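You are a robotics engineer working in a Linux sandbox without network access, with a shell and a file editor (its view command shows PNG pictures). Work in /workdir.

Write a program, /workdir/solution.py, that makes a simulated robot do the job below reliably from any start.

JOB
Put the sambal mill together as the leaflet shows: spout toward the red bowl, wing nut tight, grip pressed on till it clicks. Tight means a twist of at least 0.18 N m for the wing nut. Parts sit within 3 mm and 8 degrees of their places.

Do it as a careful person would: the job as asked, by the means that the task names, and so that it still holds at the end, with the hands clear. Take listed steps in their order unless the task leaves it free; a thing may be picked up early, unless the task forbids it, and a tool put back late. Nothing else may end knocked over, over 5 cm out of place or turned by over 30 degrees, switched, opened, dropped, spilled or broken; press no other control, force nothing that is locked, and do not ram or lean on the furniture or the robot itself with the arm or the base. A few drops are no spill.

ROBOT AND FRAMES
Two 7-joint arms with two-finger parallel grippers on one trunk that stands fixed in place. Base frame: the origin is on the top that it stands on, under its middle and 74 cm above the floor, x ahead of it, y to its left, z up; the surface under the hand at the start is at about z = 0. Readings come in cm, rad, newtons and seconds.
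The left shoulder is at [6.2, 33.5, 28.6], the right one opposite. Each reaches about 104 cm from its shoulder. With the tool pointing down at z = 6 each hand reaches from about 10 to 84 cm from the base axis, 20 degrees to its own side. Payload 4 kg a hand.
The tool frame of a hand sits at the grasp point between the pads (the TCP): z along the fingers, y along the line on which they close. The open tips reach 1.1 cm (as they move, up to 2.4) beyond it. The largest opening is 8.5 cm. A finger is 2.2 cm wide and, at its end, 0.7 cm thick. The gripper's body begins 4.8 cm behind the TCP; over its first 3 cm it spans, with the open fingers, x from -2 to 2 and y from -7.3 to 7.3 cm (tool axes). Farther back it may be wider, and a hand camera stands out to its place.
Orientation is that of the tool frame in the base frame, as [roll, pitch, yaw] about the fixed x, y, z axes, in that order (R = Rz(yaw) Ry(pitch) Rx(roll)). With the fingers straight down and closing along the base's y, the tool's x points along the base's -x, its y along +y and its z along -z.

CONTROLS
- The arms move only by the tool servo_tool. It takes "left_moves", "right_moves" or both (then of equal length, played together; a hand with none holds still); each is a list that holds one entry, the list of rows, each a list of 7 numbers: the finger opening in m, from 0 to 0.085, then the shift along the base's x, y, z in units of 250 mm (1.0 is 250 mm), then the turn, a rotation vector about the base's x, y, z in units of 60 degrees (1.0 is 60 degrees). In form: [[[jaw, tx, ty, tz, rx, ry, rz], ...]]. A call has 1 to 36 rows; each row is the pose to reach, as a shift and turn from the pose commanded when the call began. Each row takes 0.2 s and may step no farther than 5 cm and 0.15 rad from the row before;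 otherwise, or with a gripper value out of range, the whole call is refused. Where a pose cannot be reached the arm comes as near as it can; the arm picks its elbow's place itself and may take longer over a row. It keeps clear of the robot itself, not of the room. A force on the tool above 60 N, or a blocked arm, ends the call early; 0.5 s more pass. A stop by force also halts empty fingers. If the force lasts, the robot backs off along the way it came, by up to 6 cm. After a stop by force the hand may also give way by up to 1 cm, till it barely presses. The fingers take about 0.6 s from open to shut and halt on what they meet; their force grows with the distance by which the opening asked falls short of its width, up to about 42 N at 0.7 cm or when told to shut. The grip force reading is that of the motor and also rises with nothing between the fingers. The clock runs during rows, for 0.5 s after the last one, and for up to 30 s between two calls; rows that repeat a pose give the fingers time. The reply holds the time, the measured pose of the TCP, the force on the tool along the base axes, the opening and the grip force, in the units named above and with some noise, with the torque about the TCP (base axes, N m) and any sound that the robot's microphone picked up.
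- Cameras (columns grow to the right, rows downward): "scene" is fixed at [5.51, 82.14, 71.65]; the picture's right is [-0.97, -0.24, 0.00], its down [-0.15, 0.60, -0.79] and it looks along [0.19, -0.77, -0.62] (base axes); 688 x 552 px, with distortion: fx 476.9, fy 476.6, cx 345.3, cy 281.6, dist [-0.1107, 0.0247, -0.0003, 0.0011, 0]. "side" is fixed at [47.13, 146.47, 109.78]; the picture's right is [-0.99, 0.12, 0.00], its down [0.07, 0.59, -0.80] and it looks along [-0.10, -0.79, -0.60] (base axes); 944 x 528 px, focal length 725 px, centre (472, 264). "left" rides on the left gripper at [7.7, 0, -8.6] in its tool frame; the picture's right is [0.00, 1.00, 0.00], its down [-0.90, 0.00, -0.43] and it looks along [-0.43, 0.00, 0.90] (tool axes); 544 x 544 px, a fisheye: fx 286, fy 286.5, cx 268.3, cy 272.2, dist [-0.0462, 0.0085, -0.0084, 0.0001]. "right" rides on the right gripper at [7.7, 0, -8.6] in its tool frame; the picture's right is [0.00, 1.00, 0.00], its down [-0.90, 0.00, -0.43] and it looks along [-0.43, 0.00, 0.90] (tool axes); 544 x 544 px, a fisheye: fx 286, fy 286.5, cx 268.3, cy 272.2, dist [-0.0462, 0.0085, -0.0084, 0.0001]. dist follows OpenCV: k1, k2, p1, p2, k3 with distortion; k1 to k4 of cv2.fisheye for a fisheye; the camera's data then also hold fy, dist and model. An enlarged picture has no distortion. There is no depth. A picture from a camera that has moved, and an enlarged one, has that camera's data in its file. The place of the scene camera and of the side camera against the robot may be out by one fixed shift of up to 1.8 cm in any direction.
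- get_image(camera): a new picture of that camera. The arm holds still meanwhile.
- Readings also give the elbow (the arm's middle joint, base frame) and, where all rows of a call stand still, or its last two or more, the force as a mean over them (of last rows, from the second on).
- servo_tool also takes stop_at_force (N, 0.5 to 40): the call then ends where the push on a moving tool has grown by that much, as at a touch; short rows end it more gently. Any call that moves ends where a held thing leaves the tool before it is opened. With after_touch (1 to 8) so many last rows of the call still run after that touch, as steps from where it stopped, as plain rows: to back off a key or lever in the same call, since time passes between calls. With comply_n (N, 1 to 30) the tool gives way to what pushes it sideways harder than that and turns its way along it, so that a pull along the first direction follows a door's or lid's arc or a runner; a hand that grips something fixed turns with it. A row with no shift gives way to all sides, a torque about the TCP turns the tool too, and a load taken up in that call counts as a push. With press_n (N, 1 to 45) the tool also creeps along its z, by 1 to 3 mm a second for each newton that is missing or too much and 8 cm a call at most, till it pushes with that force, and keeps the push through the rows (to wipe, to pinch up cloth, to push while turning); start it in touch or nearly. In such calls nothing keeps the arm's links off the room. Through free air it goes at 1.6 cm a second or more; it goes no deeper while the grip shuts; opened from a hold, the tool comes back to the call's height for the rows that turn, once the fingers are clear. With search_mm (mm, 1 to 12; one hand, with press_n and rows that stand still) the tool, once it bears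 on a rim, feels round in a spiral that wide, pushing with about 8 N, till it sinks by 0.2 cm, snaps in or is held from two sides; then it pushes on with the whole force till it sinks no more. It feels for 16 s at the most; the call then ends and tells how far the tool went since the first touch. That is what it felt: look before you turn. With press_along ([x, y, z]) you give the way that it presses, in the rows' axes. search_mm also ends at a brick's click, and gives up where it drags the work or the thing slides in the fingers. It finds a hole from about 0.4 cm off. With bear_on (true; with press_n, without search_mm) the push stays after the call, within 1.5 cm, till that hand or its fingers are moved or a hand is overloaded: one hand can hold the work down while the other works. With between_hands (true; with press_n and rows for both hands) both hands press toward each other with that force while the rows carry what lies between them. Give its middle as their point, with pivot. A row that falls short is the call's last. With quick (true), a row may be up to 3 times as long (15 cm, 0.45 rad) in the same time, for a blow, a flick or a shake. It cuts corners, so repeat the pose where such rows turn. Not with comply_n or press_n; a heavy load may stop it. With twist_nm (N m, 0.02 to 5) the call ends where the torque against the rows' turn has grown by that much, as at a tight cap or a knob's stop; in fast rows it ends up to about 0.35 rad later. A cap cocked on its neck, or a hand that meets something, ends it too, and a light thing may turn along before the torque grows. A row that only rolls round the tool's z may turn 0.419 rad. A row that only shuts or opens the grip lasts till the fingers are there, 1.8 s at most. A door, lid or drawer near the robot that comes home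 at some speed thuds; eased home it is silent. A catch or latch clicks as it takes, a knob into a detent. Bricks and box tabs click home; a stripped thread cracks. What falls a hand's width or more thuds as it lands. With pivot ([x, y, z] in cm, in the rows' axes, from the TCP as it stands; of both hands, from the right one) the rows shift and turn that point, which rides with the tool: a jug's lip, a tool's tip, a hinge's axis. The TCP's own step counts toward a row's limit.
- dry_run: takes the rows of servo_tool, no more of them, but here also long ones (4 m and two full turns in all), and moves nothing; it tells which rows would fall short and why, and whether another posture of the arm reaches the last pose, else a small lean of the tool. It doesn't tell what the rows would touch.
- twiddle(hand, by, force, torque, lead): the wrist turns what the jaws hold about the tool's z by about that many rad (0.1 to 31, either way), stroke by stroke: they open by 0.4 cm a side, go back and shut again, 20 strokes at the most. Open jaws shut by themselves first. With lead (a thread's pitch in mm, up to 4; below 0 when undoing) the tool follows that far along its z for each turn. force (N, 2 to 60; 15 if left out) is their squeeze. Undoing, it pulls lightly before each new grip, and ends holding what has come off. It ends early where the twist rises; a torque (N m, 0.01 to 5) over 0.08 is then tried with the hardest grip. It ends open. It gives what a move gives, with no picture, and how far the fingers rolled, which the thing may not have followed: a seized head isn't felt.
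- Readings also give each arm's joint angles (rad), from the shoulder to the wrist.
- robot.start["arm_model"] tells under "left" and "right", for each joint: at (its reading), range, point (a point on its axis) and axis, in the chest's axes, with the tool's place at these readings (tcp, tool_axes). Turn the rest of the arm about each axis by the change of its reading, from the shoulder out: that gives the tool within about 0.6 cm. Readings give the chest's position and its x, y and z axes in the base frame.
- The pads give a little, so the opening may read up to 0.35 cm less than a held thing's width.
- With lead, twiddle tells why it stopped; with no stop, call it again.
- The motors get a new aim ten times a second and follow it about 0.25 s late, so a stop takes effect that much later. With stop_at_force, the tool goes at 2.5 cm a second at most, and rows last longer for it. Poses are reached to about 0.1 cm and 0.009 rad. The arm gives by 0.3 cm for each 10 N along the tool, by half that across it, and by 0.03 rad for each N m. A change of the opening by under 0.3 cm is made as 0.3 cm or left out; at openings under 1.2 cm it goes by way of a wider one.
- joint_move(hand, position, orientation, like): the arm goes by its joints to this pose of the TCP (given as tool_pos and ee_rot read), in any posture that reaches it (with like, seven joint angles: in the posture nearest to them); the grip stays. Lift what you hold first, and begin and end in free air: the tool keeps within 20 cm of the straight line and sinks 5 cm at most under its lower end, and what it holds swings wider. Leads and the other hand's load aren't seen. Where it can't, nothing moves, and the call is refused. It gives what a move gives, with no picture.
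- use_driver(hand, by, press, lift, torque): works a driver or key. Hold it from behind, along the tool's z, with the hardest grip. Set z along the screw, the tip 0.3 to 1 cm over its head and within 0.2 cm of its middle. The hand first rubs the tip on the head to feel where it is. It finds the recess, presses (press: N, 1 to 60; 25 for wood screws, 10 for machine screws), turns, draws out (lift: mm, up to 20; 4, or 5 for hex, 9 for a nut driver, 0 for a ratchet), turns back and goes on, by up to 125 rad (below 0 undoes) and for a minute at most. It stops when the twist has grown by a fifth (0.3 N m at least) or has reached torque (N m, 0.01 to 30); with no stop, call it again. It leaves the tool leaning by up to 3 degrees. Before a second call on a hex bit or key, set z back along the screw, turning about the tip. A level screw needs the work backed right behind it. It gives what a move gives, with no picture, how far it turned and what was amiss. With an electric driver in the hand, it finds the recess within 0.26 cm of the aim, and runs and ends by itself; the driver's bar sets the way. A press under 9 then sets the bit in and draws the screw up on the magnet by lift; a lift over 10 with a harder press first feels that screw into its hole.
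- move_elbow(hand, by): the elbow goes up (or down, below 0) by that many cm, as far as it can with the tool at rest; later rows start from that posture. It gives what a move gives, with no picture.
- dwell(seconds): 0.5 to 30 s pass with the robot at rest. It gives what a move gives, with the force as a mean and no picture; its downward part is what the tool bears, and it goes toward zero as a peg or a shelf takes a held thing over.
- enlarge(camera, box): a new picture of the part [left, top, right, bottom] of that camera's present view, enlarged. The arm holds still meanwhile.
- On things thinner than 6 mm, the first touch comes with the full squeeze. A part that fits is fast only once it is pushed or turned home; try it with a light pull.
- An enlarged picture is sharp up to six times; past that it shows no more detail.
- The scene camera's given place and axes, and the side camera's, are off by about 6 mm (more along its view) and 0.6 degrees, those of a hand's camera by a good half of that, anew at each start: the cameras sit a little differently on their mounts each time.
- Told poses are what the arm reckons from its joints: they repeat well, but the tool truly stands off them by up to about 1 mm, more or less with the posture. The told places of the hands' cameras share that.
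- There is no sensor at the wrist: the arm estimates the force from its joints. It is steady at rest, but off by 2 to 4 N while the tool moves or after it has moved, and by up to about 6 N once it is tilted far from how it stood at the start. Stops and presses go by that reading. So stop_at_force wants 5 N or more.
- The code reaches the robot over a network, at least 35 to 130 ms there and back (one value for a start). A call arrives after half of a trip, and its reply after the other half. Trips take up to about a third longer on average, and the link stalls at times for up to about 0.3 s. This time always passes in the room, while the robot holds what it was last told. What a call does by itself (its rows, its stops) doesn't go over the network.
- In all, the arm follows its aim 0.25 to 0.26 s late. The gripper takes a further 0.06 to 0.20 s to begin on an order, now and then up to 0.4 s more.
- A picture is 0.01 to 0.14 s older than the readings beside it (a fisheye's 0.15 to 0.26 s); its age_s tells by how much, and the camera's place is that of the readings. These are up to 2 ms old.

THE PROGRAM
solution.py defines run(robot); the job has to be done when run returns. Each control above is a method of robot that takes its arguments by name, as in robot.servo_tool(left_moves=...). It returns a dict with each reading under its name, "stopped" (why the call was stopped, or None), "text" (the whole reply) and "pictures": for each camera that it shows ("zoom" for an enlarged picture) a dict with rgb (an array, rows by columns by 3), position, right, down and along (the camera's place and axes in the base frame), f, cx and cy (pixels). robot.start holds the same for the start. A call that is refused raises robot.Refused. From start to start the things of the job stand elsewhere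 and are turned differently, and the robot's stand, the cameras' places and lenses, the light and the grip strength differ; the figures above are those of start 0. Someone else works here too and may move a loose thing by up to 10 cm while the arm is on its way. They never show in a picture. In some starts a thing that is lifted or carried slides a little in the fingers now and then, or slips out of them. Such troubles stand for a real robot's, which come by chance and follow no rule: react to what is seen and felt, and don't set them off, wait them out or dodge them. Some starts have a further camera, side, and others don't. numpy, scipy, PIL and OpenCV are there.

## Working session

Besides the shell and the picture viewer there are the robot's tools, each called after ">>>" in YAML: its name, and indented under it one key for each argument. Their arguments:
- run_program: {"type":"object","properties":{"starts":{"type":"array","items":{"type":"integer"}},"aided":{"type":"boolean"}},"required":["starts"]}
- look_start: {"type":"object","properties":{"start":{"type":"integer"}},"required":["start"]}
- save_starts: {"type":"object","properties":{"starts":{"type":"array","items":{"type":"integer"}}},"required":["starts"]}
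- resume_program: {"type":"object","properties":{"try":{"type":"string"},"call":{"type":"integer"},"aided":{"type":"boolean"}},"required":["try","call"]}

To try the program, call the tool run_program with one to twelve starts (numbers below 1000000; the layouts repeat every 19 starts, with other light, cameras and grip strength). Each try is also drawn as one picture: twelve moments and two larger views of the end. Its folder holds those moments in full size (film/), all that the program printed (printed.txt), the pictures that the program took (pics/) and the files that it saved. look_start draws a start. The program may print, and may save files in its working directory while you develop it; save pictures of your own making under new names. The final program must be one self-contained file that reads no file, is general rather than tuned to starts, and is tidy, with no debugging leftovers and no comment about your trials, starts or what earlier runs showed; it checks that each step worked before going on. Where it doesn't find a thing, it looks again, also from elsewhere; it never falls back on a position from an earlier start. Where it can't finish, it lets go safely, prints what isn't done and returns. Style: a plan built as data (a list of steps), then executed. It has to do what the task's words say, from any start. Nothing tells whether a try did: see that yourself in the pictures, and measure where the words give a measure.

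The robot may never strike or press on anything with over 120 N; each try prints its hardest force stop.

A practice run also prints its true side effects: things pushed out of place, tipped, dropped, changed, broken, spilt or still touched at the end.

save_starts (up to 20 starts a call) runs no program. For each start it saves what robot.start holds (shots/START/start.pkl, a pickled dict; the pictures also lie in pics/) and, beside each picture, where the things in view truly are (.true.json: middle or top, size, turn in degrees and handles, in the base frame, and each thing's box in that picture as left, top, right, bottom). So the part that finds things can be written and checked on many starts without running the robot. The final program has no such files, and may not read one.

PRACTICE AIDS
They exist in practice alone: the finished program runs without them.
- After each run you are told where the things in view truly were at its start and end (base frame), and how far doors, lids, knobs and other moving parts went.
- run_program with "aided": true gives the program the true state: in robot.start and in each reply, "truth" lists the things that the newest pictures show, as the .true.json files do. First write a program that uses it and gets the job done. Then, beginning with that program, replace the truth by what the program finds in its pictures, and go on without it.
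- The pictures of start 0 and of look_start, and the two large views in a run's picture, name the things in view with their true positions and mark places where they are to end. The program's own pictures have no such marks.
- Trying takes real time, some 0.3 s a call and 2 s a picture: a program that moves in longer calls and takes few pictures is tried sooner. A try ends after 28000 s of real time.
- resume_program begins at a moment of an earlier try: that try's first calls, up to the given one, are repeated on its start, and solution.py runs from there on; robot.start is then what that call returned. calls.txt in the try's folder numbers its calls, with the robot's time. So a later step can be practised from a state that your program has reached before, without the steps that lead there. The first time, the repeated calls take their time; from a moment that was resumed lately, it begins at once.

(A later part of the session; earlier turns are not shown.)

```bash
cd /workdir; ls; ls src dev runs; wc -l src/*; cat src/00_head.py src/10_geom.py src/20_arm.py
```

```text
dev
pics
runs
shots
solution.py
src
start0
dev:
common.py
d1.py
d2.py
d3.py
d4.py
dims.pkl
dims.py
lib0.py
lib1.py
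meas.py
mont.py
o1.py
o2.py
o3.py
o4.py
p1.py
p2.py
p3.py
p4.py
t_arm.py

runs:
002_start1
003_start1
004_start1
005_start0
006_start0

src:
00_head.py
10_geom.py
20_arm.py
30_shapes.py
50_views.py
60_hand.py
70_routes.py
   24 src/00_head.py
  110 src/10_geom.py
  127 src/20_arm.py
   99 src/30_shapes.py
  216 src/50_views.py
   86 src/60_hand.py
   44 src/70_routes.py
  706 total
"""Assemble the sambal mill as its leaflet shows.

The hand cameras find the mill and its parts by fitting edge models. Each part
is then picked up, measured in the fingers, lined up with the spindle (or the
crank pin), lowered until it is seated, and checked. The job is the list PLAN
near the end of this file. Lengths are in cm, angles in rad, poses are 4x4.
"""
import itertools
from dataclasses import dataclass, field

import cv2
import numpy as np
from scipy import ndimage
from scipy.sparse import csgraph
from scipy.spatial.transform import Rotation

DEG = np.pi / 180
UP = np.array([0.0, 0.0, 1.0])


class Trouble(Exception):
    """A step did not work out; it may be tried again."""


# ---------------------------------------------------------------- geometry

def frame(at=(0, 0, 0), yaw=0.0, pitch=0.0, roll=0.0):
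    pose = np.eye(4)
    pose[:3, :3] = Rotation.from_euler("xyz", [roll, pitch, yaw]).as_matrix()
    pose[:3, 3] = at
    return pose


def shifted(pose, by):
    pose = pose.copy()
    pose[..., :3, 3] += by
    return pose


def nudged(pose, step):
    """The pose shifted by step[:3] and turned in place by step[3:], in its parent's axes."""
    pose = shifted(pose, step[:3])
    pose[:3, :3] = Rotation.from_rotvec(step[3:]).as_matrix() @ pose[:3, :3]
    return pose


def difference(start, goal):
    """The step that nudges start onto goal."""
    turn = Rotation.from_matrix(goal[:3, :3] @ start[:3, :3].T).as_rotvec()
    return np.r_[goal[:3, 3] - start[:3, 3], turn]


def apply(pose, points):
    return np.asarray(points, float) @ np.swapaxes(pose[..., :3, :3], -1, -2) + pose[..., None, :3, 3] \
        if np.ndim(points) > 1 else pose[..., :3, :3] @ points + pose[..., :3, 3]


def unit(v):
    return v / np.maximum(np.linalg.norm(v, axis=-1, keepdims=True), 1e-9)


def wrap(angle, period=2 * np.pi):
    return (angle + period / 2) % period - period / 2


def yaw_of(pose):
    return np.arctan2(pose[1, 0], pose[0, 0])


def tilt_of(pose):
    return np.arccos(np.clip(pose[2, 2], -1, 1))


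def pointing_down(at, yaw, lean=0.0, roll=0.0):
    """A tool pose with the camera side toward yaw and the wrist leaning to that side by lean."""
    return frame(at, yaw, lean) @ frame(roll=np.pi + roll)


def along(a, b, count):
    return np.linspace(np.asarray(a, float), np.asarray(b, float), count)


def balls(centres, radius):
    centres = np.asarray(centres, float).reshape(-1, 3)
    return np.c_[centres, np.full(len(centres), radius)]


def grid(xs, ys, zs):
    return list(itertools.product(xs, ys, zs))


# ---------------------------------------------------------------- obstacles
# An obstacle is a function that gives the signed distance of points from it.

def _outside(gaps):
    return np.linalg.norm(np.maximum(gaps, 0), axis=-1) + np.minimum(gaps.max(axis=-1), 0)


def box(pose, low, high):
    middle, half = (np.add(high, low) / 2, np.subtract(high, low) / 2)
    return lambda p: _outside(np.abs((p - pose[:3, 3]) @ pose[:3, :3] - middle) - half)


def drum(pose, radius, bottom, top):
    def distance(p):
        p = (p - pose[:3, 3]) @ pose[:3, :3]
        return _outside(np.stack([np.hypot(p[..., 0], p[..., 1]) - radius,
                                  np.abs(p[..., 2] - (top + bottom) / 2) - (top - bottom) / 2], -1))
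    return distance


def rod_distance(p, a, b):
    t = np.clip(np.sum((p - a) * (b - a), -1, keepdims=True)
                / np.maximum(np.sum((b - a) ** 2, -1, keepdims=True), 1e-9), 0, 1)
    return np.linalg.norm(p - a - t * (b - a), axis=-1)


def rod(a, b, radius):
    return lambda p: rod_distance(p, np.asarray(a, float), np.asarray(b, float)) - radius


def wall(point, normal):
    return lambda p: (p - point) @ normal


def padded(obstacle, margin):
    return lambda p: obstacle(p) - margin


TRUNK = [drum(frame(), 5.3, 0, 4.8), drum(frame(), 3.8, 0, 9),
         box(frame(), (-11, -2.9, 7.8), (6.4, 2.9, 10.5)),
         rod((0, 0, 10), (-16, 0, 71), 2.2), rod((-16, 0, 71), (-11, 0, 85), 8)]


# ---------------------------------------------------------------- arm and gripper shape

OPEN = 8.5


def fingertip(opening):
    """How far the fingertips reach beyond the TCP."""
    return np.sqrt(5.75 ** 2 - (opening / 2 - 0.57) ** 2) - 3.3


def finger_balls(opening):
    """Balls (x, y, z, radius) in the tool frame that fill both fingers and their links."""
    half, tip = opening / 2, fingertip(opening)
    shut = 0.8 * (1 - opening / OPEN)
    knuckle = (3.06 + 3.15 * np.cos(shut) + 0.61 * np.sin(shut),
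               -8.35 + 3.15 * np.sin(shut) - 0.61 * np.cos(shut))
    side = [balls(grid((-0.75, 0, 0.75), [half + 0.35], tip - np.linspace(0.35, 3.4, 6)), 0.37),
            balls(grid((-0.3, 0.3), [half + 0.85], tip - np.array([0.9, 1.9, 2.9])), 0.5)]
    for x in (-1, 1):
        side += [balls(along((1.25 * x, 1.32, -7.75), (0.9 * x, half + 0.75, tip - 4.4), 6), 0.7),
                 balls(along((0.7 * x, half + 2.5, tip - 4.9), (0.7 * x, *knuckle), 5), 0.75)]
    side = np.vstack(side)
    return np.vstack([side, side * (1, -1, 1, 1)])


BODY_BALLS = np.vstack([
    balls(grid([0], (-1.2, 1.2), [-6.2]), 1.5), balls(grid([0], (-2.6, 0, 2.6), [-8.3]), 1.7),
    balls([(2.8 * np.cos(a), 2.8 * np.sin(a), -10.3) for a in np.arange(8) * np.pi / 4], 1.1),
    balls(along((0, 0, -12.7), (0, 0, -23), 5), 3.95), balls([(0, 0, -26.5)], 4.6),
    balls(grid([-4.85], (-1.1, 0, 1.1), (-8.4, -10, -11.6)), 0.7),
    balls([(8.3, 0, -9.8)], 2.15), balls([(5.3, 0, -11.4)], 0.9),
    balls(grid([6.3], (-3, 0, 3), [-14.8]), 2.1)])


def hand_balls(opening):
    return np.vstack([finger_balls(opening), BODY_BALLS])


def _about(axis, angle):
    """Rotation matrices about y (1) or z (2)."""
    i, j = ((2, 0), (0, 1))[axis - 1]
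    m = np.zeros(angle.shape + (3, 3))
    m[..., axis, axis] = 1
    m[..., i, i] = m[..., j, j] = np.cos(angle)
    m[..., j, i] = np.sin(angle)
    m[..., i, j] = -np.sin(angle)
    return m


def _zyz(m):
    return np.stack([np.arctan2(m[..., 1, 2], m[..., 0, 2]), np.arccos(np.clip(m[..., 2, 2], -1, 1)),
                     np.arctan2(m[..., 2, 1], -m[..., 2, 0])], -1)


class Arm:
    """The arm as ball joint, hinge and ball joint; sizes come from the robot's own model."""

    def __init__(self, start, side):
        model = start["arm_model"][side]
        chest = frame(start["chest position"])
        chest[:3, :3] = np.array(start["chest axes"]).T
        points, axes = apply(chest, model["point"]), np.array(model["axis"]) @ chest[:3, :3].T
        links = unit(np.array([UP, points[3] - points[1], points[5] - points[3], points[6] - points[5]]))
        self.signs = np.ones(7)
        self.signs[::2] = np.sign(np.sum(links * axes[::2], axis=1))
        self.shoulder = np.r_[points[0, :2], points[1, 2]]
        self.upper, self.fore = np.linalg.norm(points[[3, 5]] - points[[1, 3]], axis=1)
        self.hand = np.linalg.norm(apply(chest, model["tcp"]) - points[5])
        self.limits = np.array(model["range"])
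        self.column = drum(frame(self.shoulder), 5.0, -self.shoulder[2], 6)

    def joints(self, tool, swivel=0.0):
        """Joint angles for tool poses, the elbow swivelled away from its highest place."""
        reach = tool[..., :3, 3] - self.hand * tool[..., :3, 2] - self.shoulder
        line = unit(reach)
        span = np.clip(np.linalg.norm(reach, axis=-1, keepdims=True),
                       self.upper - self.fore + 0.1, self.upper + self.fore - 1e-3)
        out = (self.upper ** 2 + span ** 2 - self.fore ** 2) / (2 * span)
        high = unit(UP - line[..., 2:] * line)
        aside = np.cos(swivel) * high + np.sin(swivel) * np.cross(line, high)
        elbow = out * line + np.sqrt(self.upper ** 2 - out ** 2) * aside
        upper, fore = unit(elbow), unit(span * line - elbow)
        hinge = unit(np.cross(upper, fore))
        first = _zyz(np.stack([np.cross(hinge, upper), hinge, upper], -1))
        first = np.where(np.abs(first[..., 2:]) > np.pi / 2, wrap(first * (1, -1, 1) + (np.pi, 0, np.pi)), first)
        last = _zyz(np.stack([np.cross(hinge, fore), hinge, fore], -2) @ tool[..., :3, :3] * (-1, -1, 1))
        bend = np.arccos(np.clip(np.sum(upper * fore, -1, keepdims=True), -1, 1))
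        return np.concatenate([first, bend, last], -1) * self.signs

    def posture(self, joints):
        """Elbow, wrist and tool pose for joint angles."""
        angles = joints * self.signs
        turn, at, places = np.eye(3), self.shoulder, []
        for k, length in enumerate((self.upper, self.fore, self.hand)):
            turn = turn @ _about(2, angles[..., 2 * k]) @ _about(1, angles[..., 2 * k + 1])
            at = at + length * turn[..., 2]
            places.append(at)
        tool = np.zeros(joints.shape[:-1] + (4, 4))
        tool[..., :3, :3] = turn @ _about(2, angles[..., 6] + np.pi)
        tool[..., :3, 3], tool[..., 3, 3] = at, 1
        return places[0], places[1], tool

    def slack(self, joints):
        """The least distance of a joint from its stops."""
        room = np.minimum(joints - self.limits[:, 0], self.limits[:, 1] - joints)
        room[..., 3] = np.minimum(room[..., 3], joints[..., 3] - 0.35)
        return room.min(axis=-1)

    def obstacles(self, joints):
        elbow, wrist, tool = self.posture(joints)
        return [self.column, rod(self.shoulder, elbow, 7), rod(elbow, wrist, 6.5),
                rod(wrist, tool[:3, 3], 5), rod(apply(tool, (2, 0, -14)), apply(tool, (2, 0, -6)), 9.5)]

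    def clearance(self, joints, carried, obstacles):
        """The least gap between the arm, with the balls that ride on its tool, and the obstacles."""
        elbow, wrist, tool = self.posture(joints)
        riding = apply(tool, carried[:, :3])
        share = np.linspace(0, 1, 6)[:, None]
        links = np.concatenate([self.shoulder + (0.4 + 0.6 * share) * (elbow - self.shoulder)[..., None, :],
                                elbow[..., None, :] + share * (wrist - elbow)[..., None, :]], -2)
        centres = np.concatenate([riding, links], -2)
        radii = np.r_[carried[:, 3], np.full(6, 8.0), np.linspace(8.5, 6.5, 6)]
        gaps = [(obstacle(centres) - radii).min(axis=-1) for obstacle in obstacles]
        own = np.minimum(self.column(riding), rod_distance(riding, self.shoulder, elbow[..., None, :]) - 5.5)
        return np.min(gaps + [(own - carried[:, 3]).min(axis=-1) - 1.0], axis=0)
```

```bash
cd /workdir; cat src/30_shapes.py src/50_views.py
```

```text
# ---------------------------------------------------------------- edge models

class Solid:
    """A closed (radius, height) outline swept round z: smoothly, or as a polygon with flats at +-x."""
    CELL = 0.02

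    def __init__(self, outline, sides=0, at=None, stretch=1.0, soft=()):
        self.outline, self.sides, self.soft = np.array(outline, float), sides, soft
        self.place = (frame() if at is None else at) @ np.diag([1, stretch, 1, 1.0])
        self.home = np.linalg.inv(self.place)
        self.corner = self.outline.min(axis=0) * (0, 1) - (0, 3 * self.CELL)
        cells = np.round((self.outline - self.corner) / self.CELL).astype(np.int32)
        filled = cv2.fillPoly(np.zeros(cells.max(axis=0)[::-1] + 4, np.uint8), [cells], 1)
        self.filled = cv2.erode(filled, np.ones((5, 5), np.uint8)).astype(bool)

    def holds(self, points):
        p = points @ self.home[:3, :3].T + self.home[:3, 3]
        radius = np.hypot(p[..., 0], p[..., 1])
        if self.sides:
            radius = radius * np.cos(wrap(np.arctan2(p[..., 1], p[..., 0]), 2 * np.pi / self.sides))
        row = np.clip((p[..., 2] - self.corner[1]) / self.CELL + 0.5, 0, len(self.filled) - 1)
        column = np.clip(radius / self.CELL + 0.5, 0, self.filled.shape[1] - 1)
        return self.filled[row.astype(int), column.astype(int)]

    def edges(self, eye, step):
        """Polylines of the creases, and of the outline as seen from the eye."""
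        lines = []
        for k, ((r0, z0), (r1, z1)) in enumerate(zip(self.outline, np.roll(self.outline, -1, axis=0))):
            if r0 > 0 and k not in self.soft:
                lines += loop(r0, z0, self.sides, step)
            if min(r0, r1) <= 0 or z0 == z1:
                continue
            if self.sides:
                angles, grow = (np.arange(self.sides) + 0.5) * 2 * np.pi / self.sides, 1 / np.cos(np.pi / self.sides)
            else:
                x, y, z = apply(self.home, eye)
                lean = (r0 + (r1 - r0) / (z1 - z0) * (z - z0)) / max(np.hypot(x, y), 1e-6)
                angles, grow = (np.arctan2(y, x) + np.arccos(lean) * np.array([-1, 1]) if abs(lean) < 1 else ()), 1
            lines += [stroke((r0 * grow * np.cos(a), r0 * grow * np.sin(a), z0),
                             (r1 * grow * np.cos(a), r1 * grow * np.sin(a), z1), step) for a in angles]
        return [apply(self.place, line) for line in lines]


def stroke(a, b, step):
    return along(a, b, 2 + int(np.linalg.norm(np.subtract(b, a)) / step))


def loop(radius, z, sides, step):
    if sides:
        angles = (np.arange(sides + 1) + 0.5) * 2 * np.pi / sides
        radius = radius / np.cos(np.pi / sides)
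    else:
        angles = np.linspace(0, 2 * np.pi, max(33, int(2 * np.pi * radius / step)))
        radius = radius / np.cos(angles[1] / 2)
    points = np.c_[radius * np.cos(angles), radius * np.sin(angles), np.full(len(angles), z)]
    return [stroke(a, b, step) for a, b in zip(points, points[1:])] if sides else [points]


def tube(inner, outer, bottom, top, **options):
    return Solid([(inner, bottom), (outer, bottom), (outer, top), (inner, top)], **options)


def block(low, high):
    (x0, y0, z0), (x1, y1, z1) = low, high
    return tube(0, (x1 - x0) / 2, z0, z1, sides=4, at=frame(((x0 + x1) / 2, (y0 + y1) / 2, 0)),
                stretch=(y1 - y0) / (x1 - x0))


@dataclass
class Shape:
    solids: list
    lines: list = field(default_factory=list)     # further edges, as lists of corners
    gap: object = None                            # tells where the solids have no edges

    def edge_points(self, eye, step):
        """Points on the edges and the edges' directions there."""
        lines = [line for solid in self.solids for line in solid.edges(eye, step)]
        starts, ends = np.vstack([line[:-1] for line in lines]), np.vstack([line[1:] for line in lines])
        if self.gap:
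            keep = ~self.gap((starts + ends) / 2)
            starts, ends = starts[keep], ends[keep]
        for corners in self.lines:
            for a, b in zip(corners, corners[1:]):
                line = stroke(a, b, step)
                starts, ends = np.vstack([starts, line[:-1]]), np.vstack([ends, line[1:]])
        return (starts + ends) / 2, unit(ends - starts)

    def hides(self, points, eye):
        steps = np.r_[np.arange(0.04, 0.6, 0.06), np.arange(0.6, 6, 0.13), np.arange(6, 22, 0.3)]
        path = points[:, None] + unit(eye - points)[:, None] * steps[:, None]
        return np.any([solid.holds(path).any(axis=1) for solid in self.solids], axis=0)


def hexagon(across_flats, z, turn=0.0):
    angles = turn + (np.arange(7) + 0.5) * np.pi / 3
    radius = across_flats / np.sqrt(3)
    return np.c_[radius * np.cos(angles), radius * np.sin(angles), np.full(7, z)]


# ---------------------------------------------------------------- pictures

MOUNT = np.array([[0, -0.9026, -0.4305, 7.76], [1, 0, 0, 0], [0, -0.4305, 0.9026, -8.6], [0, 0, 0, 1]])


class Lens:
    """A hand camera; fix is the correction to its told place, in its own axes."""

    def __init__(self, picture):
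        self.data = {key: value for key, value in picture.items() if key != "rgb"}
        self.size = picture["rgb"].shape[1::-1]
        self.fix = np.eye(4)


def to_pixels(data, points):
    """Project points given in a camera's own axes."""
    x, y, z = np.moveaxis(points, -1, 0)
    if data.get("model") == "fisheye":
        off = np.maximum(np.hypot(x, y), 1e-9)
        angle = np.minimum(np.arctan2(off, z), 1.3)
        scale = angle * np.polyval(np.r_[data["dist"][::-1], 1], angle ** 2) / off
    else:
        scale = 1 / np.maximum(z, 1e-3)
    return np.stack([data["f"] * x * scale + data["cx"] - 0.5,
                     data.get("fy", data["f"]) * y * scale + data["cy"] - 0.5], -1)


class View:
    """One picture from a hand camera, with the balls that may stand in its way."""

    def __init__(self, picture, lens, opening, others=()):
        self.data, self.lens = picture, lens
        self.rgb = picture["rgb"].astype(np.float32)
        self.told = frame(picture["position"])
        self.told[:3, :3] = Rotation.from_matrix(
            np.array([picture["right"], picture["down"], picture["along"]]).T).as_matrix()
        self.tool = self.told @ np.linalg.inv(MOUNT)
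        own = np.vstack([finger_balls(opening), BODY_BALLS[:13]])
        self.blockers = np.vstack([np.c_[apply(self.tool, own[:, :3]), own[:, 3] + 0.06], *others])
        self._slopes = {}

    @property
    def pose(self):
        return self.told @ self.lens.fix

    @property
    def eye(self):
        return self.pose[:3, 3]

    def project(self, points, fix=None):
        pose = self.pose if fix is None else self.told @ fix
        return to_pixels(self.data, (points - pose[:3, 3]) @ pose[:3, :3])

    def pixel_size(self, point):
        """The length that one pixel covers at a point."""
        across = unit(np.cross(point - self.eye, self.pose[:3, 1]))
        return 0.1 / np.linalg.norm(self.project(point + 0.1 * across) - self.project(point))

    def frames(self, pixels, border=3):
        inside = np.all((pixels > border) & (pixels < np.array(self.rgb.shape[1::-1]) - 1 - border), axis=-1)
        if self.data.get("model") == "fisheye":
            inside &= np.hypot(pixels[..., 0] - self.data["cx"], pixels[..., 1] - self.data["cy"]) < self.data["f"]
        return inside

    def shows(self, points):
        """Which points are in the picture and not behind the robot."""
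        rays = points - self.eye
        reach = np.linalg.norm(rays, axis=1)
        centres = self.blockers[:, :3] - self.eye
        depth = np.clip(unit(rays) @ centres.T, 0, reach[:, None] - 0.15)
        miss = np.sum(centres ** 2, axis=1) - 2 * depth * (unit(rays) @ centres.T) + depth ** 2
        return self.frames(self.project(points)) & ~np.any(miss < self.blockers[:, 3] ** 2, axis=1)

    def slopes(self, blur):
        """Colour gradients along columns and rows, scaled to read as the height of a step."""
        blur = round(max(blur, 1.0) * 2) / 2
        if blur not in self._slopes:
            smooth = cv2.GaussianBlur(self.rgb, (0, 0), blur) * float(2.5 * np.hypot(blur, 1) / 8)
            self._slopes[blur] = cv2.Sobel(smooth, cv2.CV_32F, 1, 0), cv2.Sobel(smooth, cv2.CV_32F, 0, 1)
        return self._slopes[blur]


def sample(image, pixels):
    flat = pixels.reshape(-1, 2).astype(np.float32)
    pad = -len(flat) % 1024
    flat = np.vstack([flat, np.zeros((pad, 2), np.float32)]).reshape(-1, 1024, 2)
    values = cv2.remap(image, flat, None, cv2.INTER_LINEAR, borderMode=cv2.BORDER_REPLICATE)
    values = values.reshape((-1,) + image.shape[2:])
    return values[:len(values) - pad].reshape(pixels.shape[:-1] + image.shape[2:])


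# ---------------------------------------------------------------- fitting models to pictures

def visible_edges(shape, pose, view, step, screens=()):
    """The model's edge points that the view should show, and their normals in the picture."""
    eye = apply(np.linalg.inv(pose), view.eye)
    points, directions = shape.edge_points(eye, step)
    keep = view.shows(apply(pose, points))
    points, directions = points[keep], directions[keep]
    keep = ~shape.hides(points, eye)
    for other, place in screens:
        home = np.linalg.inv(place)
        keep &= ~other.hides(apply(home @ pose, points), apply(home, view.eye))
    points, directions = points[keep], directions[keep]
    tangents = view.project(apply(pose, points + 0.01 * directions)) - view.project(apply(pose, points))
    return points, unit(tangents)[:, ::-1] * (1, -1)


def edge_strength(view, pixels, normals, blur):
    """How clearly an edge runs through each pixel across the given normal, from 0 to 1."""
    across, down = (sample(image, pixels) for image in view.slopes(blur))
    facing = np.sum((across * normals[..., :1] + down * normals[..., 1:]) ** 2, axis=-1)
    askew = np.sum((across * normals[..., 1:] - down * normals[..., :1]) ** 2, axis=-1)
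    return facing / (facing + 6 * askew + 14.0 ** 2)


def search(shape, pose, views, reach, turns=(0.0,), steps=8, screens=(), plane=None):
    """Slide and turn the model over a grid; give the best pose and its mean edge strength."""
    ticks = np.linspace(-reach, reach, 2 * steps + 1)
    slides = np.array(grid(ticks, ticks, [0])) @ (np.eye(3) if plane is None else plane)
    best = (0.0, pose)
    for turn in turns:
        turned = nudged(pose, np.r_[0, 0, 0, 0, 0, turn])
        total, count = np.zeros(len(slides)), 0
        for view in views:
            points, normals = visible_edges(shape, turned, view, 0.4, screens)
            if len(points):
                pixels = view.project(apply(turned, points) + slides[:, None])
                blur = 0.4 * reach / steps / view.pixel_size(pose[:3, 3])
                total += (edge_strength(view, pixels, normals, min(blur, 8)) * view.frames(pixels)).sum(axis=1)
                count += len(points)
        score = total.max() / max(count, 20)
        if score > best[0]:
            best = (score, shifted(turned, slides[total.argmax()]))
    return best[1], best[0]


def edges_near(view, pixels, normals, reach):
    """For each point up to three edges along its normal: their offsets and weights."""
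    offsets = np.arange(-reach - 1, reach + 2)
    tangents = normals[:, ::-1] * (1, -1)
    spots = (pixels[:, None, None] + normals[:, None, None] * offsets[:, None, None]
             + tangents[:, None, None] * np.array([-3, -1.5, 0, 1.5, 3])[:, None])
    across, down = (sample(image, spots).mean(axis=2) for image in view.slopes(1))
    height = np.linalg.norm(across * normals[:, None, :1] + down * normals[:, None, 1:], axis=-1)
    askew = np.linalg.norm(across * normals[:, None, 1:] - down * normals[:, None, :1], axis=-1)
    before, here, after = height[:, :-2], height[:, 1:-1], height[:, 2:]
    peak = (here >= before) & (here > after) & (here > 5) & (here > 2 * askew[:, 1:-1])
    place = offsets[1:-1] + 0.5 * (before - after) / np.minimum(before - 2 * here + after, -1e-6)
    order = np.argsort(-here * peak, axis=1)[:, :3]
    weight = peak * here ** 2 / (here ** 2 + 14.0 ** 2)
    return np.take_along_axis(place * peak, order, 1), np.take_along_axis(weight, order, 1)


FLAT = (5, 5, 0, 0, 0, 0.5)
LENS_DOUBT = np.array([0.3, 0.3, 0.3, 0.006, 0.006, 0.006])


@dataclass
class Fit:
    pose: np.ndarray
    support: float        # the share of the model's visible edges that the pictures bear out
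    spread: np.ndarray    # the doubt left in each of the six degrees of freedom


def refine(shape, pose, views, doubt=FLAT, slack=0.25, screens=(), lens=None):
    """Fit the pose to the edges in the views, and the lens's place too if one is given.

    doubt is how far the pose may be off in x, y, z and the three turns (0 holds it fixed).
    """
    doubts = np.r_[doubt, LENS_DOUBT * (lens is not None)]
    free = np.flatnonzero(doubts)
    state = np.zeros(12)
    first_fix = np.eye(4) if lens is None else lens.fix

    def placed(state):
        return nudged(pose, state[:6]), None if lens is None else nudged(first_fix, state[6:])

    for width in slack * np.array([1, 0.4, 0.15, 0]):
        current, fix = placed(state)
        if lens is not None:
            lens.fix = fix
        rows = []
        for view in views:
            size = view.pixel_size(current[:3, 3])
            points, normals = visible_edges(shape, current, view, max(0.08, 7 * size), screens)
            if len(points) < 5:
                continue
            pixels = view.project(apply(current, points))
            spread = max(width / size / 2, 1.0)
            offsets, weights = edges_near(view, pixels, normals, int(2 * spread) + 2)
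            slopes = []
            for k in free:
                moved, moved_fix = placed(state + 1e-4 * np.eye(12)[k])
                slopes.append(np.sum((view.project(apply(moved, points), moved_fix) - pixels) * normals, 1) / 1e-4)
            rows.append((np.array(slopes).T, offsets, weights, np.full((len(points), 1), spread)))
        if not rows:
            return Fit(pose, 0.0, np.array(doubt))
        slopes, offsets, weights, spread = (np.vstack(column) for column in zip(*rows))
        step = np.zeros(len(free))
        for shrink in (1, 1, 0.8, 0.8, 0.6, 0.6):
            misses = offsets - (slopes @ step)[:, None]
            noise = np.maximum(spread * shrink, 0.9)
            belief = weights * np.exp(-0.5 * (misses / noise) ** 2)
            belief = belief / (belief.sum(axis=1, keepdims=True) + 0.15) / noise ** 2
            normal = slopes.T @ (slopes * belief.sum(axis=1, keepdims=True)) + np.diag(doubts[free] ** -2)
            step = np.linalg.solve(normal, slopes.T @ (belief * offsets).sum(axis=1) - state[free] / doubts[free] ** 2)
        state[free] += step
    current, fix = placed(state)
    if lens is not None:
        lens.fix = fix
    left = np.zeros(12)
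    left[free] = np.sqrt(np.diag(np.linalg.inv(normal)))
    return Fit(current, float(np.mean(np.any((np.abs(misses) < 1.8) & (weights > 0.15), axis=1))), left[:6])
```

```bash
cd /workdir; cat src/60_hand.py src/70_routes.py dev/common.py dev/p4.py
```

```text
# ---------------------------------------------------------------- moving a hand

class Hand:
    """One arm with its gripper and camera."""

    def __init__(self, robot, side, readings):
        self.robot, self.side, self.readings = robot, side, readings
        self.arm = Arm(robot.start, side)
        self.lens = Lens(robot.start["pictures"][side])
        self.jaw = OPEN
        self.stopped = None

    def read(self, name):
        return np.array(self.readings[f"{self.side}_{name}"], float)

    @property
    def pose(self):
        roll, pitch, yaw = self.read("ee_rot")
        return frame(self.read("tool_pos"), yaw, pitch, roll)

    @property
    def joints(self):
        return self.read("joint angles")

    @property
    def width(self):
        return float(self.read("width"))

    def call(self, control, **arguments):
        reply = getattr(self.robot, control)(**arguments)
        self.readings.update(reply)
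        self.stopped = reply["stopped"]
        return reply

    def play(self, steps, **options):
        """Run rows, each a shift (cm) and a turn (rad) from where the call begins."""
        rows = [[self.jaw / 100, *map(float, np.r_[step[:3] / 25, step[3:] / (60 * DEG)])] for step in steps]
        return self.call("servo_tool", **{f"{self.side}_moves": [rows]}, **options)

    def shift(self, step, pace=3.0, **options):
        """Go straight by a shift and turn, at pace cm a row; tell whether the whole way was gone."""
        step = np.r_[step, np.zeros(6 - len(step))]
        count = int(np.ceil(max(np.linalg.norm(step[:3]) / pace, np.linalg.norm(step[3:]) / 0.12, 1)))
        for done in range(0, count, 36):
            self.play(np.arange(1, min(36, count - done) + 1)[:, None] * step / count, **options)
            if self.stopped:
                return False
        return True

    def go(self, goal, pace=3.0, **options):
        return self.shift(difference(self.pose, goal), pace, **options)

    def settle(self, goal):
        """Go to a pose and take out what the servo leaves over."""
        for _ in range(4):
            if not self.go(goal, 2.0):
                return False
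            left = difference(self.pose, goal)
            if np.linalg.norm(left[:3]) < 0.04 and np.linalg.norm(left[3:]) < 0.004:
                break
        return np.linalg.norm(left[:3]) < 0.3

    def set_jaw(self, opening):
        self.jaw = float(np.clip(opening, 0, OPEN))
        self.play(np.zeros((2, 6)))

    def swing(self, joints, tool=None):
        """Go by the joints to a posture, or to a tool pose in the posture nearest to it."""
        tool = self.arm.posture(joints)[2] if tool is None else tool
        self.call("joint_move", hand=self.side, position=[float(v) for v in tool[:3, 3]],
                  orientation=[float(v) for v in Rotation.from_matrix(tool[:3, :3]).as_euler("xyz")],
                  like=[float(v) for v in joints])

    def picture(self, points=None):
        """The camera's whole view, or an enlarged one round the given points."""
        if points is None:
            return self.robot.get_image(camera=self.side)["pictures"][self.side]
        camera = self.pose @ MOUNT @ self.lens.fix
        pixels = to_pixels(self.lens.data, (points - camera[:3, 3]) @ camera[:3, :3])
        size = np.array(self.lens.size)
        half = np.clip(np.ptp(pixels, axis=0).max() / 2 + 4, size.min() / 12, size.min() / 2)
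        middle = np.clip((pixels.min(axis=0) + pixels.max(axis=0)) / 2, half, size - half)
        window = [int(v) for v in np.r_[middle - half, middle + half]]
        return self.robot.enlarge(camera=self.side, box=window)["pictures"]["zoom"]


# ---------------------------------------------------------------- routes through free air

def leg_clearance(arm, start, goal, carried, obstacles):
    count = 3 + int(np.abs((goal - start) * (1, 1, 1, 1, 0.6, 0.6, 0.3)).max() / 0.03)
    return arm.clearance(along(start, goal, count), carried, obstacles).min()


def find_route(arm, start, goal, carried, obstacles):
    """Postures to pass through, the goal last, with straight joint moves between them."""
    ends = arm.clearance(np.array([start, goal]), carried, obstacles)
    stops = [start, goal]
    for joints in (start, goal):
        tool = arm.posture(joints)[2]
        outward = unit((tool[:3, 3] - arm.shoulder) * (1, 1, 0))
        stops += [arm.joints(shifted(tool, out * outward + rise * UP))
                  for rise in (0, 7, 15, 25, 35) for out in (0, 9)]
    for share in (0.25, 0.5, 0.75):
        between = start + share * (goal - start)
        for lift, bend in ((0.1, 1.3), (0.1, 1.7), (0.4, 1.0), (0.4, 1.5), (-0.2, 1.6), (0.0, 0.9)):
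            stops.append(np.array([between[0], lift, 0, bend, 0, min(np.pi - lift - bend, 1.9), between[6]]))
    stops = np.array(stops)
    room = arm.clearance(stops, carried, obstacles)
    usable = (room > 1.5) & (arm.slack(stops) > 0.03)
    usable[:2] = True
    stops, room = stops[usable], np.r_[ends, room[usable][2:]]
    cost = 0.3 + np.linalg.norm((stops[:, None] - stops) * (1, 1.5, 1, 1, 0.5, 0.5, 0.25), axis=-1)
    checked = set()
    while True:
        lengths, previous = csgraph.dijkstra(cost, indices=0, return_predecessors=True)
        if not np.isfinite(lengths[1]):
            return None
        path = [1]
        while path[0] != 0:
            path.insert(0, previous[path[0]])
        for a, b in zip(path, path[1:]):
            if (a, b) not in checked:
                checked.add((a, b))
                if leg_clearance(arm, stops[a], stops[b], carried, obstacles) < min(2.5, min(room[a], room[b]) - 0.3):
                    cost[a, b] = np.inf
                    break
        else:
            return list(stops[path[1:]])


import pickle, time
np.set_printoptions(precision=2,suppress=True,linewidth=170)
def true_pose(t):
    y=t['yaw']*DEG; c=np.array([*t['centre'][:2],t['foot_top_z'][0]]); d=np.array([np.cos(y),np.sin(y),0])
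    if t['name']=='spouted pan': return frame(c+1.73*d,y+np.pi)
    if t['name']=='crank': return frame(c-4.8*d,y)
    return frame(c,y)
def run(robot):
    rd=dict(robot.start); H={s:Hand(robot,s,rd) for s in('left','right')}
    T={t['name']:t for t in robot.start['truth']}
    mill=frame((29,3,0))
    room=TRUNK+[wall(np.zeros(3),UP),wall(np.array([74.,0,0]),np.array([-1.,0,0])),wall(np.array([0,-77.,0]),np.array([0,1.,0])),drum(mill,1,0,21.5),drum(mill,8,0,7)]
    for n,t in T.items():
        s=np.array(t['size']); room.append(box(frame(t['centre'],t['yaw']*DEG),-s/2,s/2))
    for y in(53,-47): room.append(box(frame((45,y,0)),(-11,-8,0),(11,8,8)))
    data=[]
    def goto(h,Q):
        o=H['left' if h.side=='right' else 'right']; obs=room+o.arm.obstacles(o.joints)
        r=find_route(h.arm,h.joints,Q,hand_balls(OPEN),obs)
        if r is None: print('no route'); return False
        for q in r:
            t=rd['clock']
            try: h.swing(q)
            except robot.Refused as e: print('REFUSED',e,q); return False
            print('  swing',round(rd['clock']-t,1),np.abs(h.joints-q).max().round(3),h.stopped)
        return True
    def look(h,name,X,rad,dist,az,el,extra=()):
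        o=H['left' if h.side=='right' else 'right']; obs=room+o.arm.obstacles(o.joints)
        c=[]
        for da in (0,.3,-.3,.6,-.6,1,-1):
          for dd in (0,4,8):
            for off in (0,.25,-.25):
              t=pointing_down((0,0,0),az+da,(64.5-el)*DEG+off)
              d=np.array([np.cos(az+da)*np.cos(el*DEG),np.sin(az+da)*np.cos(el*DEG),np.sin(el*DEG)])
              c.append(shifted(t,np.array(X)+(dist+dd)*d-(t@MOUNT)[:3,3]))
        Q=h.arm.joints(np.array(c)); ok=(h.arm.slack(Q)>0.05)&(h.arm.clearance(Q,hand_balls(OPEN),obs)>2.5)
        if not ok.any(): print(name,'no view',az,el); return
        if not goto(h,Q[ok.argmax()]): return
        h.call('dwell',seconds=0.5)
        for XX,rr in [(X,rad),*extra]:
            p=h.picture(np.array(XX)+rr*np.r_[np.eye(3),-np.eye(3)]*1.1)
            data.append(dict(name=name,side=h.side,pic=p,tool=h.pose,width=h.width,joints=h.joints))
        print(name,az,el,h.pose[:3,3])
    for s,y in (('left',1),('right',-1)):
        h=H[s]; goto(h,h.arm.joints(pointing_down((30,y*45,40),0)))
    for s,y in (('left',1),('right',-1)):
        h=H[s]
        for az,el in ((0,80),(y*np.pi/2,65),(-y*np.pi/2,65),(y*2.0,35),(y*0.8,40)):
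            look(h,'mill',(29,3,4),8,32,az,el,[((29,3,19.5),2),((29,3,7),3.5)] if el<50 else [])
        for n in (('spouted pan','lower burr','wing nut','crank grip') if y>0 else ('upper burr','hopper','crank','nylon washer','brass spacer')):
            t=T[n]
            for az,el in ((0,80),(1.5,50),(-1.5,50),(0.3*y,30)):
                look(h,n,t['centre'],max(t['size'])/2+.3,22,az,el)
        goto(h,h.arm.joints(pointing_down((30,y*45,40),0)))
    pickle.dump(dict(data=data,truth=T,lens={s:robot.start['pictures'][s] for s in H}),open('set.pkl','wb'))
```

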